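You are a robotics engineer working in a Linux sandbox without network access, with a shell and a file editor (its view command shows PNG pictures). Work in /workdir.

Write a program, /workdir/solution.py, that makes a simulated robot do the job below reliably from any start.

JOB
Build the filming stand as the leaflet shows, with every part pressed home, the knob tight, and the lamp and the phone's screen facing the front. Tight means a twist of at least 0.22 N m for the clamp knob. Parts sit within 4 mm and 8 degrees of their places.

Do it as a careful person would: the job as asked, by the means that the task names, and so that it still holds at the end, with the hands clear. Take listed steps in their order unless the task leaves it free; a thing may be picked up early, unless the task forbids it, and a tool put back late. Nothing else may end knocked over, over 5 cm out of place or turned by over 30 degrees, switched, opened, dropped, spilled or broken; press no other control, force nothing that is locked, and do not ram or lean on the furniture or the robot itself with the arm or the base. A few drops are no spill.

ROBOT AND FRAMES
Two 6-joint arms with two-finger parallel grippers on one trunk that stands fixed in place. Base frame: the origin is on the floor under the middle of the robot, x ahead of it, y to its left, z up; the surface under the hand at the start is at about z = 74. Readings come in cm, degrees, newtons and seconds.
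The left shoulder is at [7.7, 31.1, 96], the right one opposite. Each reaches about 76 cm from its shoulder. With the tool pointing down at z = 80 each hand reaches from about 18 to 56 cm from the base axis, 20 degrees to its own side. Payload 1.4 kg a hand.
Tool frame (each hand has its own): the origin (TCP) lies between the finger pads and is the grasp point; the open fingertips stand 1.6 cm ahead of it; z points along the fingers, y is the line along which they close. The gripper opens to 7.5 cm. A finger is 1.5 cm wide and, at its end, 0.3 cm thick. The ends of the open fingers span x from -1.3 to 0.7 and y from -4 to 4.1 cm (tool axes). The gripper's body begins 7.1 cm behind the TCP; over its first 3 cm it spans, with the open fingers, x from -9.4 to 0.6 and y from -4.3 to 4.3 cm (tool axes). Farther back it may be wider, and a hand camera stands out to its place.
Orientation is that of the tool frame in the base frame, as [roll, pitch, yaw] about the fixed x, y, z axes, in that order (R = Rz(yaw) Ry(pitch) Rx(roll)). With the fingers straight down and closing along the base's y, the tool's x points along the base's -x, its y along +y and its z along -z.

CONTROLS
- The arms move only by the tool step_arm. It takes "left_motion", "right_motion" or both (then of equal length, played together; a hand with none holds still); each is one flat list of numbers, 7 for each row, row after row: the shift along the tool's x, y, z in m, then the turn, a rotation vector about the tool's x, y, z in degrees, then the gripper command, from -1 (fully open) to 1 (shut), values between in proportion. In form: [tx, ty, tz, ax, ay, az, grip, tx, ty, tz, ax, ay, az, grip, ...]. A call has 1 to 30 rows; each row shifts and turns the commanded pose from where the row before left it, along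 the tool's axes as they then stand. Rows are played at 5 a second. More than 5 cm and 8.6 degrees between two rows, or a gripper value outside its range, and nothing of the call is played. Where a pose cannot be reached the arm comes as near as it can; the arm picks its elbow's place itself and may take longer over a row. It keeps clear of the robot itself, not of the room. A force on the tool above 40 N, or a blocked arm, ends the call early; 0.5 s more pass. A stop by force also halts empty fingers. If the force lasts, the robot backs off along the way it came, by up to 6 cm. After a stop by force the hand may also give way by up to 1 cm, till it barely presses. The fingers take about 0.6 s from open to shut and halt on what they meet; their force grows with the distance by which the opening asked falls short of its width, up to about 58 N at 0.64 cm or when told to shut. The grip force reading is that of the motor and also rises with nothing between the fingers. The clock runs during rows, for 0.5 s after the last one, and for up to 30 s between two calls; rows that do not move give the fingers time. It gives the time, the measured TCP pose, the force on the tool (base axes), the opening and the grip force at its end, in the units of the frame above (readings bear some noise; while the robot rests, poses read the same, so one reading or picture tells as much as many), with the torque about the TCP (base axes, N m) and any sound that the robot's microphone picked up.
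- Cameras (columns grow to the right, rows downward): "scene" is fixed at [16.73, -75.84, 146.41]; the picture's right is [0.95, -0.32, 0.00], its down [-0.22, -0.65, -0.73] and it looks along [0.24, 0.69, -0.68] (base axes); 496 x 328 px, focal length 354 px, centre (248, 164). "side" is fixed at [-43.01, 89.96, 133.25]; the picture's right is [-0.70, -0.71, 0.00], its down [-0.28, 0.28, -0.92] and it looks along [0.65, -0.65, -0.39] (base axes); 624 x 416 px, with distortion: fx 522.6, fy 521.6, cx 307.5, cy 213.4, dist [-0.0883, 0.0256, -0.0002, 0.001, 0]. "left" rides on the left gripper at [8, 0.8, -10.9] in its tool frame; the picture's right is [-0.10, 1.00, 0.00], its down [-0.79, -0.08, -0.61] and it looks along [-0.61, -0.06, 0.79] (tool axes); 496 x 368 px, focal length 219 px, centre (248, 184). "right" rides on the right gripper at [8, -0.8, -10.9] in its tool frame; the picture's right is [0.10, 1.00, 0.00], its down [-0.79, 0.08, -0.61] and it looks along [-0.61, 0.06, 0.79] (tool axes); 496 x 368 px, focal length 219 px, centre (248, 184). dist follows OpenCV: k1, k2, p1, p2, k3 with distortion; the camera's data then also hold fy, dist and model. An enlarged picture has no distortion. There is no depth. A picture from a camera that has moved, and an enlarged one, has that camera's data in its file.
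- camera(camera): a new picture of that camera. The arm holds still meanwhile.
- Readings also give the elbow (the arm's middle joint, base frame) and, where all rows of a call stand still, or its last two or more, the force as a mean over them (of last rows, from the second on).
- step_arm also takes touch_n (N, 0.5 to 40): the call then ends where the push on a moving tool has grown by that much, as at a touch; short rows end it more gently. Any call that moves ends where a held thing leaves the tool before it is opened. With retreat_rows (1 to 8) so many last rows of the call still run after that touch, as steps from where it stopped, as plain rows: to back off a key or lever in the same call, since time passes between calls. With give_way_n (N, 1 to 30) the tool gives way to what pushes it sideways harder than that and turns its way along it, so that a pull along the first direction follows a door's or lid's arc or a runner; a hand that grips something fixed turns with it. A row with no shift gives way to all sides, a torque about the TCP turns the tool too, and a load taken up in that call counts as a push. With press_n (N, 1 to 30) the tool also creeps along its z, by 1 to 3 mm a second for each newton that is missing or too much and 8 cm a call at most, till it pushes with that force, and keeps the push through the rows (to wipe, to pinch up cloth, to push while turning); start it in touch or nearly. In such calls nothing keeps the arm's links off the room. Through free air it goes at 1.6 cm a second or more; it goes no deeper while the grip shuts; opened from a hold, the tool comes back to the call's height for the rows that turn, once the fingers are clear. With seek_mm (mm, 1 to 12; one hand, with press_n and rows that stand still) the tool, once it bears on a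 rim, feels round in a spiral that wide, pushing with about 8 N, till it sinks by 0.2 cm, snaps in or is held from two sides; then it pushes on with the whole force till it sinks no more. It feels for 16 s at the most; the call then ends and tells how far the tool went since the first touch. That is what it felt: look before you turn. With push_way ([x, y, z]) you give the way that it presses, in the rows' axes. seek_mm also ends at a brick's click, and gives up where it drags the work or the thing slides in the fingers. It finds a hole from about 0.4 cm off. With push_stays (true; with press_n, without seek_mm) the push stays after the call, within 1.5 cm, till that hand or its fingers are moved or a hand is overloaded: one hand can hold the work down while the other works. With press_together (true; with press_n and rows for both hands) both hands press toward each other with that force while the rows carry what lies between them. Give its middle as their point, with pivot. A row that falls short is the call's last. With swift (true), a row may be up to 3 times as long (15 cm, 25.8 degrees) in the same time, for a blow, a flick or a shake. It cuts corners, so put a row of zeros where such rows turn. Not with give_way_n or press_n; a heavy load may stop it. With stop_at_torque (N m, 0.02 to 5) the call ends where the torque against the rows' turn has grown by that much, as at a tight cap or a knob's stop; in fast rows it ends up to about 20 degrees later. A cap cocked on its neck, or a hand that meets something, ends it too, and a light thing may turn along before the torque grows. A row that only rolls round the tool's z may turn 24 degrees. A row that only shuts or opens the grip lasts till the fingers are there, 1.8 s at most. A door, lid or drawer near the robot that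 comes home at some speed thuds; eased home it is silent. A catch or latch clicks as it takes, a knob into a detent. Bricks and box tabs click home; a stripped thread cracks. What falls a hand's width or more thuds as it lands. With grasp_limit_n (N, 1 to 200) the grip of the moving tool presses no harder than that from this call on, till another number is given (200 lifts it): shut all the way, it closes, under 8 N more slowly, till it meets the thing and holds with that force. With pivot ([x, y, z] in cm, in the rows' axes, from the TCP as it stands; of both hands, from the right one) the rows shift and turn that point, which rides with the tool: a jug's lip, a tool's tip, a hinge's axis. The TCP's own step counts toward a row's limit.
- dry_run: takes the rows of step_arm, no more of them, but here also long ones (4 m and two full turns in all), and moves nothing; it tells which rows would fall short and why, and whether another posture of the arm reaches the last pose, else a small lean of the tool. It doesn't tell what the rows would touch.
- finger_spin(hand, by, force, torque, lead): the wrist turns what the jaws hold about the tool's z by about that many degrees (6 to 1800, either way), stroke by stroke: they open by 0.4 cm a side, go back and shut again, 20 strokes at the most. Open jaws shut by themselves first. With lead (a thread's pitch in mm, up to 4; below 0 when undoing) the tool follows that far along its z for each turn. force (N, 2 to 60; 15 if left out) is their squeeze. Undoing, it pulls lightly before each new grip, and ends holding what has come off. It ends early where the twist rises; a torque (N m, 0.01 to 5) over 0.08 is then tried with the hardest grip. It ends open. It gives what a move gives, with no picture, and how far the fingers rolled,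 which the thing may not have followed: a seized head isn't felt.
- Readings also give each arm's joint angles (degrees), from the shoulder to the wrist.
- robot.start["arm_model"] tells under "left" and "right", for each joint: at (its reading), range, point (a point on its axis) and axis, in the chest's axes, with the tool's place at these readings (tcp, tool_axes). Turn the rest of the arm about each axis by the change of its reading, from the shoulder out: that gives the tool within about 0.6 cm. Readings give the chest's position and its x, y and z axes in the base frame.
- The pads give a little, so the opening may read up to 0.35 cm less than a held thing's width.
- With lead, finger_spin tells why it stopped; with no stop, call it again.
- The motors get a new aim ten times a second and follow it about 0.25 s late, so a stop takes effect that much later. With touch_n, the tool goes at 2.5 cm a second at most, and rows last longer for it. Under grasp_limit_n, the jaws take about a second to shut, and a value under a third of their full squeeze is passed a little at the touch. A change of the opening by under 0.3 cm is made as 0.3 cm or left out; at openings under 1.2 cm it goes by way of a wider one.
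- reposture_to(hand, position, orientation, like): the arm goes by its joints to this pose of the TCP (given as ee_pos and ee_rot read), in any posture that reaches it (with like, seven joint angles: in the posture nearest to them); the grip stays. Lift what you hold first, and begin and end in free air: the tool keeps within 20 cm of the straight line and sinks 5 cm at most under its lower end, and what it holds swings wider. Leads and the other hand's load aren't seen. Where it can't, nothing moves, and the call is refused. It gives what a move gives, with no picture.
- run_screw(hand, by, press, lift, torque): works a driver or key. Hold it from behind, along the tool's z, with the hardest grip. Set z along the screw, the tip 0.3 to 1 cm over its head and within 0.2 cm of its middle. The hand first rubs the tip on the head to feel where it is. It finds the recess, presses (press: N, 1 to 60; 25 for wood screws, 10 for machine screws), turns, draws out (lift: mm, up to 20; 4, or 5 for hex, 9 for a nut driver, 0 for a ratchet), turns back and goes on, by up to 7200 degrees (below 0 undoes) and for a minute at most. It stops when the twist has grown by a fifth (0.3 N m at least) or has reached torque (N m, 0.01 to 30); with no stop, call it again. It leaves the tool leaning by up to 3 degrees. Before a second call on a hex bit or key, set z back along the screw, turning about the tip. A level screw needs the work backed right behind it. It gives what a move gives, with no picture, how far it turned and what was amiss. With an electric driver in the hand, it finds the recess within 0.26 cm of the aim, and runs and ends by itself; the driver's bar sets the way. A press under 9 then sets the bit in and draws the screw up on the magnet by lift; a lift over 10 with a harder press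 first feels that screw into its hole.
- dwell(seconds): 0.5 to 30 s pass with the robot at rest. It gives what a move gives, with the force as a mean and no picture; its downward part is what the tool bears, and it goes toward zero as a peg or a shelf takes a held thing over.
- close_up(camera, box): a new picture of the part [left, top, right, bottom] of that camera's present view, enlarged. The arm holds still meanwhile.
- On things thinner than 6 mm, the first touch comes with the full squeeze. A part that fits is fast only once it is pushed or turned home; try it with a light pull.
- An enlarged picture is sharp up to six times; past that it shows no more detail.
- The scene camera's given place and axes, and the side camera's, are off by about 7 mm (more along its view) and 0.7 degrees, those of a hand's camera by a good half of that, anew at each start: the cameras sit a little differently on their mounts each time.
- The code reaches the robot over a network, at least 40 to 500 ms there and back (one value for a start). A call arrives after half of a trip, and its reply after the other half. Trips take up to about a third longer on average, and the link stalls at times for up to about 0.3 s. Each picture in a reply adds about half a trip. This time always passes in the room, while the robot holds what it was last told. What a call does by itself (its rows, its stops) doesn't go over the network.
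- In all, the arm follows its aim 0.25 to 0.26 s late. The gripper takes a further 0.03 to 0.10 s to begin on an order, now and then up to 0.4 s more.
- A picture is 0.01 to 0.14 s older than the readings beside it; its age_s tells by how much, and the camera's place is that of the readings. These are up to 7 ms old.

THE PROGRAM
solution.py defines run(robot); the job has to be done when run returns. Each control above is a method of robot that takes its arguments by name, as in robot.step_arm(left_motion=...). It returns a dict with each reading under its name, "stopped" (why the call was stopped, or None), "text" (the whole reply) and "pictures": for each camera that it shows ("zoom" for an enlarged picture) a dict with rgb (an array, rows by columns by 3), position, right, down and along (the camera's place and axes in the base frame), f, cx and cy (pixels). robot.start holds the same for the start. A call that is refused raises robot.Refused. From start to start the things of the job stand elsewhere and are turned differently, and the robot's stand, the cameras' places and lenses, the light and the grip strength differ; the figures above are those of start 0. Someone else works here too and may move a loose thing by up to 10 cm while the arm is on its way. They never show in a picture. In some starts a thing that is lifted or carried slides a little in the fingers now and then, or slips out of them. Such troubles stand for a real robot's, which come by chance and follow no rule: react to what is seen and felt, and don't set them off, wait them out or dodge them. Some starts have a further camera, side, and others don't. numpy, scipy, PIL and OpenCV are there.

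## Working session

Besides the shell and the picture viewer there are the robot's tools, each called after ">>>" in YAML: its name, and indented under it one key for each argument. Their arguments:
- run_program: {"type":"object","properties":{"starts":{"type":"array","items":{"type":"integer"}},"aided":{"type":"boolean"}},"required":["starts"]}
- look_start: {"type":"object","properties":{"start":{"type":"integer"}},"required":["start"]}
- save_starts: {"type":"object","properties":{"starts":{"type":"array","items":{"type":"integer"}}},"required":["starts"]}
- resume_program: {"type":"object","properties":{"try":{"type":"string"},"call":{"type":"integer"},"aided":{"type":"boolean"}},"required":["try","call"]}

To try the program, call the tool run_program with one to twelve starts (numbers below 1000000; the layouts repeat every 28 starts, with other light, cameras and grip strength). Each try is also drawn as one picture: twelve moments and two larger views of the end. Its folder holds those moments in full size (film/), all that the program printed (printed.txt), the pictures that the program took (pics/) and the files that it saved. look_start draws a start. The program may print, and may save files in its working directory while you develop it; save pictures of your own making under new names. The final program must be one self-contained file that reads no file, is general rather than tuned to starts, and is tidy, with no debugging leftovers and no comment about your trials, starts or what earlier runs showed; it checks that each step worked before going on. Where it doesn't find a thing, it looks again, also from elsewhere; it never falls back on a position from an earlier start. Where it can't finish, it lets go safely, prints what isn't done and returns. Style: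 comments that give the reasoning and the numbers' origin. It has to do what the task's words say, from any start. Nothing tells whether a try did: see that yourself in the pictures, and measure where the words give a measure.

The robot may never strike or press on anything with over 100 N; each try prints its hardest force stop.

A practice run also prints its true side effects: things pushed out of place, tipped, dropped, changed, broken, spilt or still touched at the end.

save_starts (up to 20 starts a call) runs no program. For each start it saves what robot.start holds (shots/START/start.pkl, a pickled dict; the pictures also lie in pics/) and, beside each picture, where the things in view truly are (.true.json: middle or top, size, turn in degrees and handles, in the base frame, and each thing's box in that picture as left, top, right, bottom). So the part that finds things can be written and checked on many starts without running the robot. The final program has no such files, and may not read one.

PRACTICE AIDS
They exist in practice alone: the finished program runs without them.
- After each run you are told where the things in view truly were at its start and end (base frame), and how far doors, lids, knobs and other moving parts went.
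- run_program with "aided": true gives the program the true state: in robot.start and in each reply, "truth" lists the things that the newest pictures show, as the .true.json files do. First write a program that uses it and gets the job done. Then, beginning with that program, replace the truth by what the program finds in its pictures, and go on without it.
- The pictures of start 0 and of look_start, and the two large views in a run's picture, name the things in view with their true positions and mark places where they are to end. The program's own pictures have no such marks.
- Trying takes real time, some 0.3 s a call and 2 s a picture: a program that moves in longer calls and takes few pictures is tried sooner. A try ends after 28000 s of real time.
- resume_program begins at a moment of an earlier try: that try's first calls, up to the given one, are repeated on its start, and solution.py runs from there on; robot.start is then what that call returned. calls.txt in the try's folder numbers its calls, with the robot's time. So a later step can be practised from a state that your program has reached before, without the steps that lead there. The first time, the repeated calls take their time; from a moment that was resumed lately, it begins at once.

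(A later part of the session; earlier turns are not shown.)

```bash
cd /workdir && wc -l src/*.py && cat solution.py && cat dev/aid.py
```

```text
   261 src/a_geom.py
   197 src/b_vision.py
    88 src/c_kinematics.py
   175 src/d_parts.py
   113 src/e_belief.py
   192 src/f_arm.py
   267 src/g_bench.py
   445 src/h_plan.py
   440 src/i_search.py
   151 src/j_scout.py
   485 src/k_job.py
  2814 total
import sys; sys.path[:0]=['/workdir/dev','/workdir/src']
import aid
def run(robot): aid.main(robot)
"""logging hooks"""
from harness import *
import k_job,builtins
from k_job import Job,Scout,wrist_lever
sl=lambda T:round(math.degrees(math.acos(np.clip(-T[2,2],-1,1))))
def wrap(cls,name,before=None,after=None):
    f=getattr(cls,name)
    def g(self,*a,**k):
        if before: before(self,*a,**k)
        r=f(self,*a,**k)
        if after: after(self,r,*a,**k)
        return r
    setattr(cls,name,g)
def hooks(robot):
    now=lambda j=0:f"[{robot.n} t={robot.last['t']:.0f} cpu={time.process_time():.0f}]"
    wrap(Job,'grasp',lambda j,th,p:log(now(j),'GRASP',th.name,p.arm.side,f'cost {p.cost:.1f} slant {sl(th.T@p.grasp)}','skew'*p.skewed,'at',th.middle.round(1),'grip',p.grasp[:3,3]),
         lambda j,r,th,p:log('  width',p.arm.width,'want',p.width,'off',between(th.T@p.grasp,p.arm.T)*DEG))
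    wrap(Job,'take',None,lambda j,r,th,p:log('  in hand',between(inv(p.grasp),th.local)*DEG))
    st=lambda tag:(lambda j,r,p:log(' ',now(j),tag,'off',between(p.T,p.arm.load.T)*DEG,'h %.2f'%j.height(p)))
    wrap(k_job.Planner,'direct',None,lambda p,r,arm,g:log('  direct %.1f'%r.cost))
    wrap(Job,'sink',None,st('sink'))
    def hov(j,r,p,*a,**k): j._h=between(p.T,p.arm.load.T)*DEG
    wrap(Job,'hover',None,hov)
    def tapped(j,r,p,aside,*a):
        d=between(p.T,p.arm.load.T)*DEG;log(f'  tap[{j.robot.n}] aim',np.array(aside),'hover',j._h[:2],'land',d[:2],'h %.2f'%(j.height(p)-p.goal.depth),'rot',d[3:].round(1))
    wrap(Job,'tap',None,tapped)
    wrap(Job,'enter',lambda j,p:log(now(j),'FIT',p.arm.side,f'cost {p.cost:.1f} slant {sl(j.tool_at(p,0))} short {p.short:.1f}'))
    wrap(Job,'look_at_seat',None,lambda j,r,arm,th,g:log(' ',now(j),'left high %.2f'%r,truth_of(j.robot,th) or ''))
    wrap(Job,'drag',None,lambda j,r,base,p,path:log(' ',now(j),'dragged off',between(path[-1],base.T)*DEG))
    wrap(Job,'set_down',lambda j,p:log(now(j),'PUT',p.T[:3,3]))
    wrap(Job,'push',None,lambda j,r,arm,**k:log(' ',now(j),'push snap',arm.snapped,'lever %.1f'%wrist_lever(arm.T)))
    wrap(Job,'fit_part',lambda j,k,g,a:(save(j,j.robot,k.name),log(now(j),'STEP',k.name,'afresh'*a)),None)
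    wrap(Job,'move_base',lambda j:(save(j,j.robot,'base'),log(now(j),'STEP base')),None)
    wrap(Job,'look_over',lambda j:(save(j,j.robot,'over'),log(now(j),'STEP over')),lambda j,r:log(now(j),'WRONG',r,{t.name[:5]:round(t.local[2,3]-g.local[2,3],2) for t,g in j.done.values()}))
    wrap(Search,'adopt',None,lambda s,r,k,res,*a:log('  adopt',k.name,f'{res.score:.2f}','clear'*int(res.clear),r.middle.round(1),'tilt %d'%sl(r.T@turn(X,180)),len(s.clues),'views'))
    wrap(Search,'collect',None,lambda s,r,*a:log(' ',now(),'collected; missing',[k.name for k in r]))
    wrap(Scout,'look_for',None,lambda s,r,th,*a:r.score>.12 or log('  notfound',th.name,f'{r.score:.2f}'))
    wrap(Scout,'seek',lambda s,th:log(now(),'SEEK',th.name))
    def pr(*a):
        builtins.print(*a);log(now(),'SAYS',*a)
        if sys.exc_info()[0] and sys.exc_info()[0] is not Trouble: log(traceback.format_exc())
    k_job.print=sys.modules['j_scout'].print=pr
def main(robot):
    try:
        r=resumed(robot)
        if r:
            hooks(r[0]);j=r[1];k_job.Job=lambda robot:j
            j.scout.survey=lambda:None
            if j.built: j.move_base=lambda:None
            k_job.run(r[0])
        else:
            robot=Proxy(robot);hooks(robot);patch();k_job.run(robot)
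    except Exception: log(traceback.format_exc())
```

```bash
cd /workdir && cat src/k_job.py
```

```text
from j_scout import *

# --------------------------------------------------------------------------------------
# The job.
# --------------------------------------------------------------------------------------
SEATED = spread(0.04, 0.04, 0.04, 0.6, 0.6, 1.5)  # the play of a part in its seat
HUNG_UP = spread(0.05, 0.05, 1.5, 2, 2, 2)        # how a part may stick on its way to its seat
ORDER = (REMOTE, COLUMN, SLEEVE, SHORT_ARM, SLEEVE, LONG_ARM, SLEEVE, MEDIUM_ARM, KNOB, CRADLE, LAMP, MICROPHONE, PHONE, WINDSCREEN)
UNCLAMPED = (REMOTE, CRADLE, LAMP, MICROPHONE, PHONE, WINDSCREEN)


def in_axes(T, cov):
    return turned(T) @ cov @ turned(T).T


class Job:
    def __init__(self, robot):
        self.robot, self.bench = robot, Bench(robot)
        self.planner, self.scout = Planner(self.bench), Scout(self.bench)
        self.base, self.built, self.placed, self.done = None, [], {}, {}

    # ---- looking while at work

    def look_at_load(self, arm, guesses=()):
        """See how the hand holds its load. guesses: other poses that it may have in the hand."""
        bench, thing = self.bench, arm.load
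        for margin in (1 + len(guesses) / 3, 4):
            view = bench.picture(arm.side, thing.corners, margin)
            if margin == 4:
                # It may have slid or swung far between the pads.
                poses = arm.T @ np.array([shift(x, 0, z) @ about(PAD * Z, turn(Y, angle)) @ thing.local
                                          for x, z, angle in RANDOM.normal(size=(4000, 3)) * (0.9, 0.9, 25)])
                search = Search(bench, [view], True)
                guesses = inv(arm.T) @ search.unlike(thing.kind, poses, search.judge(thing.kind, poses, 0.2), 4)
            if len(guesses):
                cov = spread(0.25, 0.1, 0.25, 4, 4, 4)
                best = max((fit([view], [(thing.shape, np.eye(4))], arm.T @ local, in_axes(arm.T, cov)) for local in guesses),
                           key=lambda result: result.support)
                if best.support > 0.35:
                    thing.reset(arm, inv(arm.T) @ best.T, cov / 4)
            if bench.observe(view, thing, jump=SLIP).support > 0.35:
                return
        thing.tumbled = True
        raise Trouble(f"the {thing.name} does not sit in the hand as it should")

    def look_at_stand(self, arm, points=None, margin=1.0, jump=None, camera=None, also=()):
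        """Fit the held part and all built parts in one picture, so that the camera's errors cancel."""
        view = self.bench.picture(camera or arm.side, points, margin)
        fits = [self.bench.observe(view, thing, jump=jump if thing.kind is BASE else None) for thing in [*self.built, *also]]
        if arm.load:
            self.bench.observe(view, arm.load, jump=None if camera else SLIP)
        return sum(f.support * f.count for f in fits) / (1 + sum(f.count for f in fits))

    # ---- taking and letting go

    def grasp(self, thing, pick):
        """Come in along the fingers, close them on the thing, and check the width."""
        bench, arm = self.bench, pick.arm
        offered = isinstance(thing.parent, Arm)
        if not offered:
            bench.park(bench.other(arm))
        arm.opening = pick.opening
        bench.go(arm, thing.T @ pick.grasp @ shift(z=-STAND_OFF if offered else -BACK))
        for back in (BACK, 2) if offered else (2,):
            view, before = bench.picture(arm.side, thing.corners, 2.5 if back == BACK else 1.5), thing.T
            if bench.observe(view, thing, jump=SLIP if offered else NUDGE if bench.loose(thing) else None).support < 0.35:
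                thing.checked = False
                raise Trouble(f"the {thing.name} is not where it was")
            if not offered and np.linalg.norm(thing.corners - apply(before, thing.kind.body.corners), axis=1).max() > 2.5:
                raise Trouble(f"the {thing.name} has moved")
            if not arm.line(thing.T @ pick.grasp @ shift(z=-back), 0.3):
                raise Trouble(f"the hand was stopped short of the {thing.name}")
        T = thing.T @ pick.grasp
        arm.settle(T @ shift(z=-2), T[:3, 3], in_axes(T, spread(0.2, 0.15, 0.4, 2, 2, 2)))
        if not arm.line(T, 0.3):
            raise Trouble(f"the hand was stopped short of the {thing.name}")
        arm.settle(T, T[:3, 3], in_axes(T, spread(0.15, 0.12, 0.12, 2, 2, 2)))
        arm.grip(pick.width - 0.6 if thing.kind.soft else 0)
        # The pads give, so the opening reads up to 0.35 cm less than the width. What is pinched askew may swing square.
        least = 0.4 * pick.width if pick.skewed or thing.kind.soft else pick.width - 0.5
        if not least < arm.width < pick.width + 0.25:
            thing.checked = False
            raise Trouble(f"the fingers did not close on the {thing.name} as planned")

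    def take(self, thing, pick):
        """Grasp a thing and lift it clear of where it lay or stood, or have the other hand let go of it."""
        arm, giver = pick.arm, thing.parent if isinstance(thing.parent, Arm) else None
        self.grasp(thing, pick)
        if giver:
            self.let_go(giver, arm, STAND_OFF)
        else:
            thing.hand_to(arm)
        # The pads square the thing up and centre it.
        held, middle = thing.local, apply(thing.local @ pick.grasp, PAD * Z)
        axes = np.array([way * held[:3, :3] @ axis for _, axis, _, _ in thing.kind.grips for way in (1, -1)])
        across = axes[axes[:, 1].argmax()] if pick.skewed else (held @ pick.grasp)[:3, 1]
        squared = shift(y=-middle[1]) @ about(middle, swing(across, Y)) @ held
        thing.reset(arm, squared, spread(0.15, 0.05, 0.15, 1, 2, 1))
        arm.load = thing
        if thing.kind.soft:
            # Foam flattens between the pads; only the strip midway between them keeps its shape.
            thing.shape = Shape(thing.kind.shape.solids, 0.06, lambda points: np.abs(apply(squared, points)[:, 1]) < 0.6)
        if giver:
            self.bench.park(giver)
        elif not arm.line(shift(z=3) @ arm.T, 0.3):
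            raise Trouble(f"the {thing.name} did not come up freely")
        self.look_at_load(arm, slide(held, squared, 4) if pick.skewed else ())

    def let_go(self, arm, parent, back=BACK):
        """Open just enough to leave, and draw back along the fingers."""
        thing, arm.load = arm.load, None
        if thing:
            thing.hand_to(parent)
            thing.shape = thing.kind.shape
        arm.grip(max(arm.width, 3.2 * (thing is not None and thing.kind.soft)) + 1.2)
        arm.line(arm.T @ shift(z=-back))

    def find(self, kind):
        """A thing of this kind that is not built in yet: the one in hand, or else the nearest to the stand."""
        things = [t for t in self.bench.all(kind) if t not in self.built] or [self.scout.missing(kind)]
        return min(things, key=lambda t: (self.bench.loose(t), norm(t.middle - (self.base or t).middle)))

    def lift(self, thing, goal=None):
        self.scout.inspect(thing)
        pick = self.planner.pick(thing, goal)
        if pick is None:
            raise Trouble(f"no way to take the {thing.name}")
        self.take(thing, pick)

    def fetch(self, thing, goal):
        """Get a part into a grasp with which it can be fitted, and bring it over its mate."""
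        bench, planner = self.bench, self.planner
        for _ in range(8):
            if not isinstance(thing.parent, Arm):
                self.lift(thing, goal)
            arm, held = thing.parent, thing.local
            self.withdraw(arm, goal)
            direct = planner.direct(arm, goal)
            meeting, pick = planner.meeting(arm, goal) if direct.cost > PASS + 4 else (None, None)
            cost = min(direct.cost, pick.cost if pick else np.inf)
            spot = planner.putting(arm, goal) if thing.kind.steady and cost > PUT + 4 else None
            if spot and spot.cost < cost:
                self.set_down(spot)
            elif cost < direct.cost:
                bench.go(arm, meeting @ inv(thing.local))
                self.look_at_load(arm)
                self.take(thing, pick)
            elif cost < np.inf:
                bench.park(bench.other(arm))
                bench.go(arm, self.tool_at(direct, goal.rise + 1))
                self.look_at_load(arm)
                if max(np.divide(apart(held, thing.local), (0.5, 6))) < 1:
                    return direct
        raise Trouble(f"no way to carry the {thing.name}")

    def withdraw(self, arm, goal):
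        """Lift the load straight out of its mate, if it is in or on it."""
        offset = arm.load.T[:3, 3] - goal.T[:3, 3]
        if norm(offset[:2]) < 2 and offset[2] < goal.rise:
            arm.line(shift(z=goal.rise + 0.5 - offset[2]) @ arm.T, 0.2)

    def tool_at(self, plan, height):
        """The tool's pose at which its load is this far above its goal."""
        return shift(z=height) @ plan.T @ inv(plan.arm.load.local)

    def height(self, plan):
        """How far the load is above its goal."""
        return plan.arm.load.middle[2] - apply(plan.T, plan.arm.load.kind.shape.middle)[2]

    def set_down(self, plan):
        bench, arm = self.bench, plan.arm
        thing = arm.load
        bench.park(bench.other(arm))
        bench.go(arm, self.tool_at(plan, 2))
        if not thing.tumbled:
            self.look_at_load(arm)
        arm.line(self.tool_at(plan, 1), 0.2)
        arm.settle(self.tool_at(plan, 1), thing.middle, spread(0.4, 0.4, 0.3, 1.5, 1.5, 3))
        arm.line(self.tool_at(plan, plan.short or -0.25), 0.12)
        self.let_go(arm, bench.room)
        bench.lay(thing)
        thing.loosen(spread(0.15, 0.15, 0.5, 4, 4, 2))
        bench.rests_like(thing, plan.T)
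        thing.checked = bench.observe(bench.picture(arm.side, thing.corners, 1.5), thing, jump=NUDGE).support > 0.5
        thing.checked &= not thing.tumbled

    def put_aside(self, thing):
        if not isinstance(thing.parent, Arm):
            self.lift(thing)
        spot = self.planner.putting(thing.parent)
        if spot is None:
            raise Trouble(f"no room to put the {thing.name} down")
        self.set_down(spot)

    # ---- the base

    def drag(self, base, pick, path):
        """Slide the base along a path. It weighs 2.6 kg, of which the hand bears its payload of 1.4."""
        bench, arm = self.bench, pick.arm
        self.grasp(base, pick)
        base.hand_to(arm)
        arm.load = base
        # The rest of its weight makes 7 N of friction, and twists the wrist by 4 degrees.
        twist = sum(between(A, B)[5] for A, B in zip(path, path[1:]))
        beyond = path[-1] @ turn(Z, np.clip(math.degrees(twist) / 2, -4, 4))
        way = (path[-1, :3, 3] - path[0, :3, 3]) * (1, 1, 0)
        # Much faster than 1 cm a second, the base chatters and takes the board along.
        arm.follow(arm.joints(np.array([*path[1:], beyond]) @ inv(base.local)), 0.13, force=7 * way / max(norm(way), 6))
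        arm.load = None
        bench.lay(base)
        arm.play([arm.rest(arm.q)] * 2)
        self.let_go(arm, None)
        base.loosen(spread(0.6, 0.6, 1, 5, 5, 3))
        bench.rests_like(base, path[0])
        bench.board.loosen(spread(0.4, 0.4, 0, 0, 0, 0.6))
        base.checked = False

    def move_base(self):
        bench = self.bench
        base = self.base = self.find(BASE)
        for _ in range(8):
            self.scout.inspect(base)
            path, blocking = self.planner.base_path(base)
            bench.reserved = [(BASE.body, T) for T in ([base.T] if path is None else path[::2])]
            for thing in sorted(blocking, key=lambda t: -t.middle[2]):
                self.put_aside(thing)
            if path is None:
                break
            self.drag(base, *self.planner.dragging(base, path))
        bench.reserved = [(Shape(box(28, 20, 0, 20, "black", (2, 0)), None), base.T)]
        self.built = [base]

    # ---- fitting a part

    def hover(self, plan, gap, slack, aside=(0, 0), tries=6):
        """Hold the load's lower end a gap over its mate's mouth, to within some slack."""
        arm, depth = plan.arm, plan.goal.depth
        T = shift(*aside) @ self.tool_at(plan, depth + gap)
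        if abs(self.height(plan) - depth - gap) > 0.3:
            arm.line(T, 0.2)
        arm.settle(T, plan.T[:3, 3] + depth * Z, spread(slack, slack, 3 * slack, *[16 * slack] * 3), tries)

    def line_up(self, plan):
        """Bring the load just over its mate's mouth, and see from all sides how the two stand."""
        arm, mouth = plan.arm, plan.T[:3, 3] + plan.goal.depth * Z
        self.hover(plan, 0.8, 0.15)
        self.look_at_stand(arm, np.vstack([plan.goal.parent.corners, arm.load.corners]))
        self.hover(plan, 0.4, 0.1)
        for camera in self.bench.eyes.keys() - SIDES:
            self.look_at_stand(arm, mouth[None], 6, camera=camera)
        self.look_at_stand(arm, mouth + np.outer((2.5, -1.5), Z), 3)

    def tap(self, plan, aside):
        """Lower the load lightly a little aside of the mouth's middle; returns where it lands."""
        arm = plan.arm
        self.hover(plan, 0.3, 0.05, aside, 3)
        arm.line(shift(*aside) @ self.tool_at(plan, plan.goal.depth - 0.75), 0.1, force=-Z)
        return arm.load.T[:2, 3] - plan.T[:2, 3]

    def enter(self, plan):
        """Bring the load's lower end into its mate.

        The parts have no chamfers and about 1 mm of play, and the cameras are as far out. The wrist is too soft
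        to slide a part about on a rim, so it is tapped down, each time where the mouth now most likely is.
        """
        arm, goal = plan.arm, plan.goal
        if self.look_at_stand(arm, jump=NUDGE) < 0.25:
            self.base.checked = False
            raise Trouble("the stand is not where it was")
        self.hover(plan, goal.rise - goal.depth, 0.15)
        for doubt in (0.08, 0.12, 0.16):
            self.line_up(plan)
            mouths = doubt * RANDOM.normal(size=(600, 2))
            odds, near = np.ones(600), np.exp(-((mouths[:, None] - mouths) ** 2).sum(2) / (2 * 0.06 ** 2))
            for _ in range(8):
                landed = self.tap(plan, mouths[(near @ odds).argmax()])
                if self.height(plan) < goal.depth - min(0.42, goal.depth / 2):
                    return
                odds *= 1 - 0.9 * np.exp(-((mouths - landed) ** 2).sum(1) / (2 * 0.06 ** 2))
        raise Trouble(f"the {arm.load.name} does not go in")

    def sink(self, plan):
        """Slide the load down in short strokes, each aimed at the mate's axis anew."""
        arm, stuck = plan.arm, 0
        while stuck < 3 and self.height(plan) > plan.short + 0.25:
            before = self.height(plan)
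            arm.line(self.tool_at(plan, max(plan.short - 0.1, before - 2)), 0.2, force=-3 * stuck * Z)
            stuck = stuck + 1 if self.height(plan) > before - 0.15 else 0

    def push(self, arm, most=32):
        """Push straight down, ever harder, until a snap is heard."""
        for force in (*np.arange(8, most, 6), most):
            if arm.snapped or not arm.play([arm.rest(arm.q, -(force - step) * Z) for step in (3, 0, 0)]):
                break
        arm.play([arm.rest(arm.q, -share * (force - 6) * Z) for share in (0.5, 0.2)])
        arm.play([arm.rest(arm.q)])

    def tighten(self, knob, goal):
        """Screw the knob down, stroke by stroke, until it sits on the top hub and a fresh stroke hardly turns it.

        The strokes stop at 0.42 N m: about twice what is asked for, since the reading is rough, and half what the thread bears.
        """
        bench = self.bench
        arm, stroke = self.planner.stroke(knob)
        bench.park(bench.other(arm))
        arm.opening = 5.0
        bench.go(arm, knob.T @ stroke[0] @ shift(z=-BACK))
        self.look_at_stand(arm, knob.corners, 3, also=[knob])
        # The thread takes six turns.
        for _ in range(4 + 600 // len(stroke)):
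            T = knob.T @ stroke[0]
            arm.line(T, 0.3)
            arm.settle(T, T[:3, 3], in_axes(T, spread(0.15, 0.12, 0.2, 2, 2, 4)))
            arm.grip(0)
            if not 3.2 < arm.width < 3.9:
                raise Trouble("the fingers did not close on the knob")
            arm.follow(arm.joints(knob.T @ stroke[1:]), 0.7, force=-Z, stop_at_torque=0.42)
            resists = "torque" in str(arm.reply["stopped"])
            arm.grip(5.0)
            reached = np.argmin([apart(arm.T, knob.T @ G)[1] for G in stroke])
            arm.follow(arm.joints(shift(z=0.3) @ knob.T @ stroke[reached::-1]), 1.3)
            knob.loosen(spread(0.01, 0.01, 0.1, 0.1, 0.1, 0.1))
            self.look_at_stand(arm, knob.corners, 2, also=[knob])
            if resists and reached < 5 and knob.local[2, 3] < goal.local[2, 3] + 0.25:
                return self.let_go(arm, None)
        raise Trouble("the knob does not get tight")

    def look_at_seat(self, arm, thing, goal):
        """Take a part to be in its seat, and check that. Returns how far above its place it is."""
        symmetry = min(thing.kind.symmetries, key=lambda S: apart(goal.T @ S, thing.T)[1])
        thing.reset(goal.parent, goal.local @ symmetry, SEATED)
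        self.look_at_stand(arm, thing.corners, 3)
        for other_sides in range(3):
            view = self.bench.picture(arm.side, thing.corners, 2)
            if self.bench.observe(view, thing, jump=HUNG_UP).support > 0.35:
                return thing.local[2, 3] - goal.local[2, 3]
            if other_sides < 2:
                arm = self.bench.go_look(thing.middle, 24, [view.camera[:3, 3]])
                self.look_at_stand(arm, thing.corners, 6, NUDGE)
        self.lose(thing)
        raise Trouble(f"the {thing.name} is not in its seat")

    def bring(self, thing, goal):
        """Put a part into its seat and let go. Returns whether it was heard to snap home."""
        plan = self.fetch(thing, goal)
        arm = plan.arm
        arm.snapped = False
        self.enter(plan)
        self.sink(plan)
        if goal.finish == "press" and wrist_lever(arm.T) < 7:
            self.push(arm)
        self.let_go(arm, goal.parent)
        return arm.snapped

    def fit_part(self, kind, goal, afresh):
        """One step of the leaflet, from whatever state an earlier try has left; afresh: from a new grasp."""
        bench, thing, snapped = self.bench, self.find(kind), False
        self.scout.inspect(self.base)
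        if isinstance(thing.parent, Arm) and (thing.tumbled or afresh and kind.steady):
            self.withdraw(thing.parent, goal)
            self.put_aside(thing)
            thing.checked = False
        backwards = kind in BACKS and apart(thing.T, goal.T)[1] > 90
        if thing.parent is not goal.parent or afresh or backwards:
            snapped = self.bring(thing, goal)
            arm = min(bench.arms.values(), key=lambda a: norm(a.T[:3, 3] - thing.middle))
        else:
            arm = bench.go_look(thing.middle, 24)
        high = self.look_at_seat(arm, thing, goal)
        if goal.finish == "turn":
            self.tighten(thing, goal)
        elif high > 0.3 or goal.finish == "press" and not snapped:
            pick = self.planner.pressing(thing)
            self.grasp(thing, pick)
            pick.arm.snapped = False
            self.push(pick.arm)
            self.let_go(pick.arm, None)
            if self.look_at_seat(pick.arm, thing, goal) > 0.3:
                raise Trouble(f"the {thing.name} does not go home")
        return thing

    # ---- mishaps, and the whole

    def lose(self, thing):
        """A thing has fallen: it lies somewhere below, any way up."""
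        thing.reset(self.bench.room, shift(*thing.middle[:2], BOARD) @ thing.kind.rests[0], spread(4, 4, 1, 20, 20, 20))
        thing.shape, thing.checked, thing.sure, thing.tumbled = thing.kind.shape, False, False, True

    def recover(self, goal=None):
        """After a mishap: see what the hands still hold, and free the empty ones."""
        bench, reply = self.bench, self.robot.dwell(seconds=0.5)
        for arm in bench.arms.values():
            arm.take(reply)
            thing = arm.load
            if thing and arm.width < 0.4:
                arm.load = None
                # What slips out over its mate most likely drops into it.
                if goal and norm((thing.T - goal.T)[:2, 3]) < 0.5:
                    thing.hand_to(goal.parent)
                    thing.shape = thing.kind.shape
                else:
                    self.lose(thing)
        for arm in bench.arms.values():
            if not arm.load and bench.clearance(arm, arm.q[None])[0] < 2:
                self.let_go(arm, None, STAND_OFF if bench.other(arm).load else BACK)
            elif arm.load and goal:
                self.withdraw(arm, goal)

    def attempt(self, step, goal=None):
        """Do a step, trying again after mishaps; the step is told whether to start afresh."""
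        for tries in range(6):
            try:
                if tries:
                    self.recover(goal)
                return step(tries in (2, 4))
            except Exception as trouble:
                print(f"Trying again: {trouble}.")
        raise Trouble("six tries have failed")

    def look_over(self):
        """Look at the finished stand from three sides. Returns the steps whose parts are not as they should be."""
        bench, views = self.bench, []
        middle = apply(self.base.T, (*SOCKET, 17))
        supports = {thing: [] for thing in self.built}
        for _ in range(3):
            arm = bench.go_look(middle, 32, [middle + Z] + [view.camera[:3, 3] for view in views])
            self.look_at_stand(arm, jump=NUDGE)
            views.append(bench.keep(bench.picture(arm.side, np.vstack([t.corners for t in self.built]))))
            for thing in self.built:
                result = bench.observe(views[-1], thing, jump=HUNG_UP if thing.kind in UNCLAMPED else None)
                supports[thing] += [result.support] * (result.count > 20)
        search, wrong = Search(bench, views), []
        for step, (thing, goal) in self.done.items():
            if thing.kind not in UNCLAMPED:
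                continue
            if max(supports[thing], default=1) < 0.3:
                self.lose(thing)
                wrong.append(step)
            elif thing.kind in BACKS and search.facing(thing.kind, thing.T) < -0.1:
                thing.reset(thing.parent, thing.local @ turn(Z, 180), SEATED)
                wrong.append(step)
            elif thing.local[2, 3] > goal.local[2, 3] + 0.35:
                wrong.append(step)
        return wrong

    def build(self):
        for step, (kind, goal) in enumerate(leaflet(self.base, self.placed)):
            if step not in self.done:
                thing = self.attempt(functools.partial(self.fit_part, kind, goal), goal)
                self.built.append(thing)
                self.placed[kind], self.done[step] = thing, (thing, goal)

    def work(self):
        self.attempt(lambda afresh: self.scout.survey())
        self.attempt(lambda afresh: self.move_base())
        for _ in range(3):
            self.build()
            wrong = self.attempt(lambda afresh: self.look_over())
            if not wrong:
                return
            for step in wrong:
                self.built.remove(self.done.pop(step)[0])
        raise Trouble("some parts do not stay as they should")

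    def stand_clear(self):
        """Put down whatever is still held, and take both hands away."""
        for arm in self.bench.arms.values():
            if arm.load:
                self.put_aside(arm.load)
        for arm in self.bench.arms.values():
            self.bench.park(arm)


def run(robot):
    job = Job(robot)
    try:
        job.work()
        print("The stand is built and checked.")
    except Trouble as trouble:
        print(f"Giving up: {trouble}. Not done:", ", ".join(kind.name for step, kind in enumerate(ORDER) if step not in job.done))
    try:
        job.recover()
        job.attempt(lambda afresh: job.stand_clear())
    except Exception as trouble:
        print(f"The hands are not clear: {trouble}.")
```

>>> run_program:
  starts: [74,68,70]
  aided: true

```text
start 74: the program ran to its end; ended at 2617 s after 1601 calls; force stops 0; side effects: none; picture: runs/042_start74/film.png
truly, at the start (base frame, cm): stand base middle [46.1, 2.2, 76.3], turned -92.0 degrees; spacer sleeve middle [39.0, 38.0, 75.5], turned 158.0 degrees; short stand arm middle [52.4, 41.0, 75.6], turned 170.0 degrees; spacer sleeve middle [41.9, 29.1, 75.5], turned 50.0 degrees; long stand arm middle [58.8, 24.6, 75.6], turned 103.0 degrees; spacer sleeve middle [32.4, 44.0, 75.5], turned 42.0 degrees; medium stand arm middle [60.5, 7.4, 75.6], turned -58.0 degrees; phone middle [51.5, -14.0, 78.6], turned 178.0 degrees; shutter remote middle [29.9, 1.4, 75.4], turned -103.0 degrees; square column middle [55.5, -38.2, 82.4], turned 153.0 degrees; clamp knob middle [38.6, -14.4, 75.6], turned -30.0 degrees; microphone middle [63.9, -32.5, 75.4], turned -2.0 degrees; foam windscreen middle [33.1, -36.0, 76.1], turned -175.0 degrees; video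 lamp middle [47.6, -40.1, 75.6], turned 57.0 degrees; phone cradle middle [52.1, -21.4, 75.5], turned -6.0 degrees; parts block middle [49.9, -30.9, 75.7], turned -92.0 degrees
truly, at the end (base frame, cm): stand base middle [36.4, 12.5, 76.3], turned -89.0 degrees; spacer sleeve middle [38.9, 12.5, 83.1], turned 0.0 degrees; short stand arm middle [38.8, 16.0, 81.2], turned -89.0 degrees; spacer sleeve middle [38.9, 12.5, 79.3], turned 91.0 degrees; long stand arm middle [39.0, 7.0, 85.0], turned -89.0 degrees; spacer sleeve middle [38.9, 12.5, 86.9], turned -89.0 degrees; medium stand arm middle [35.2, 12.5, 88.8], turned -89.0 degrees; phone middle [30.9, 12.4, 94.6], turned -86.0 degrees; shutter remote middle [33.0, 5.6, 76.7], turned -89.0 degrees; square column middle [38.9, 12.5, 83.6], turned -89.0 degrees; clamp knob middle [38.9, 12.5, 90.8], turned -161.0 degrees; microphone middle [38.8, 20.0, 83.9], turned 2.0 degrees; foam windscreen middle [38.8, 20.0, 86.1], turned -27.0 degrees; video lamp middle [39.1, 1.0, 88.0], turned -87.0 degrees; phone cradle middle [30.9, 12.5, 90.1], turned 93.0 degrees
Trying again: the phone is nowhere to be seen.
Trying again: the windscreen does not go in.
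Giving up: some parts do not stay as they should. Not done: shutter remote, phone

start 68: the program ran to its end; ended at 2186 s after 877 calls; force stops 0; side effects: none; picture: runs/042_start68/film.png
truly, at the start (base frame, cm): stand base middle [52.1, 2.2, 76.3], turned -87.0 degrees; spacer sleeve middle [32.8, 18.2, 75.5], turned -154.0 degrees; short stand arm middle [55.4, 25.4, 75.6], turned 114.0 degrees; spacer sleeve middle [42.2, 43.1, 75.5], turned 119.0 degrees; long stand arm middle [46.9, 31.4, 75.6], turned -87.0 degrees; spacer sleeve middle [25.8, 24.6, 75.5], turned -62.0 degrees; medium stand arm middle [27.2, -2.9, 75.6], turned 23.0 degrees; phone middle [48.4, -12.1, 78.6], turned -177.0 degrees; shutter remote middle [32.4, -35.9, 75.4], turned 6.0 degrees; square column middle [31.4, -23.1, 75.9], turned 8.0 degrees; clamp knob middle [31.4, -13.9, 75.6], turned 3.0 degrees; microphone middle [34.9, -42.1, 75.1], turned 101.0 degrees; foam windscreen middle [27.5, -31.5, 76.1], turned 10.0 degrees; video lamp middle [48.3, -32.1, 78.7], turned -87.0 degrees; phone cradle middle [48.5, -15.9, 77.1], turned 3.0 degrees; phone block middle [48.5, -14.1, 75.7], turned -87.0 degrees
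truly, at the end (base frame, cm): stand base middle [37.0, 9.6, 76.3], turned -94.0 degrees; spacer sleeve middle [39.5, 9.5, 83.1], turned 175.0 degrees; short stand arm middle [39.7, 12.9, 81.2], turned -95.0 degrees; spacer sleeve middle [39.4, 9.5, 87.0], turned -5.0 degrees; long stand arm middle [39.0, 4.0, 84.9], turned -95.0 degrees; spacer sleeve middle [39.5, 9.5, 79.3], turned -5.0 degrees; medium stand arm middle [27.1, -2.8, 75.6], turned 23.0 degrees; phone middle [48.5, -7.9, 78.7], turned 159.0 degrees; shutter remote middle [33.2, 3.0, 76.7], turned 86.0 degrees; square column middle [39.5, 9.5, 83.6], turned 85.0 degrees; clamp knob middle [31.3, -13.8, 75.6], turned 3.0 degrees; microphone middle [34.9, -42.1, 75.1], turned 101.0 degrees; foam windscreen middle [27.4, -31.6, 76.1], turned -66.0 degrees; video lamp middle [48.2, -32.1, 78.7], turned -87.0 degrees; phone cradle middle [46.9, -11.8, 77.1], turned -21.0 degrees
Trying again: the base is not where it was.
Trying again: no medium arm is to be seen.
Trying again: no medium arm is to be seen.
Trying again: no medium arm is to be seen.
Trying again: no medium arm is to be seen.
Trying again: no medium arm is to be seen.
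Trying again: no medium arm is to be seen.
Giving up: six tries have failed. Not done: medium arm, clamp knob, cradle, lamp, microphone, phone, windscreen

start 70: the program ran to its end; ended at 2388 s after 1285 calls; force stops 0; side effects: none; picture: runs/042_start70/film.png
truly, at the start (base frame, cm): stand base middle [45.3, -2.7, 76.3], turned -90.0 degrees; spacer sleeve middle [58.5, 30.9, 75.5], turned -112.0 degrees; short stand arm middle [31.3, 3.9, 75.6], turned 13.0 degrees; spacer sleeve middle [30.8, 33.6, 75.5], turned -128.0 degrees; long stand arm middle [46.0, 37.9, 75.6], turned 118.0 degrees; spacer sleeve middle [51.0, 11.5, 75.5], turned -143.0 degrees; medium stand arm middle [34.8, 21.9, 75.6], turned -28.0 degrees; phone middle [51.3, -18.7, 78.6], turned -180.0 degrees; shutter remote middle [63.0, -47.8, 74.8], turned 11.0 degrees; square column middle [63.0, -12.1, 75.9], turned 15.0 degrees; clamp knob middle [36.3, -19.5, 75.6], turned -34.0 degrees; microphone middle [55.9, -3.5, 75.7], turned 45.0 degrees; foam windscreen middle [29.1, -9.9, 76.1], turned -41.0 degrees; video lamp middle [50.4, -46.9, 75.4], turned 114.0 degrees; phone cradle middle [51.3, -22.5, 77.1], turned 0.0 degrees; work board middle [45.3, -2.7, 74.3], turned -90.0 degrees
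truly, at the end (base frame, cm): stand base middle [35.8, 11.5, 76.3], turned -90.0 degrees; spacer sleeve middle [38.3, 11.6, 86.9], turned 0.0 degrees; short stand arm middle [38.2, 15.0, 81.2], turned -90.0 degrees; spacer sleeve middle [38.2, 11.5, 83.1], turned 90.0 degrees; long stand arm middle [38.3, 6.0, 85.0], turned -90.0 degrees; spacer sleeve middle [38.3, 11.6, 79.3], turned 90.0 degrees; medium stand arm middle [34.5, 11.6, 88.8], turned -90.0 degrees; phone middle [30.3, 11.6, 94.5], turned -90.0 degrees; shutter remote middle [32.5, 4.8, 76.7], turned 90.0 degrees; square column middle [38.3, 11.6, 83.6], turned -90.0 degrees; clamp knob middle [38.3, 11.6, 90.8], turned -161.0 degrees; microphone middle [38.2, 19.0, 83.9], turned -88.0 degrees; foam windscreen middle [38.2, 19.0, 86.1], turned -105.0 degrees; video lamp middle [38.3, 0.0, 88.0], turned -88.0 degrees; phone cradle middle [30.3, 11.6, 90.1], turned 90.0 degrees
Trying again: the medium arm is not where it was.
Trying again: the phone does not go home.
Trying again: the windscreen is not where it was.
Trying again: the windscreen is not where it was.
The stand is built and checked.
```

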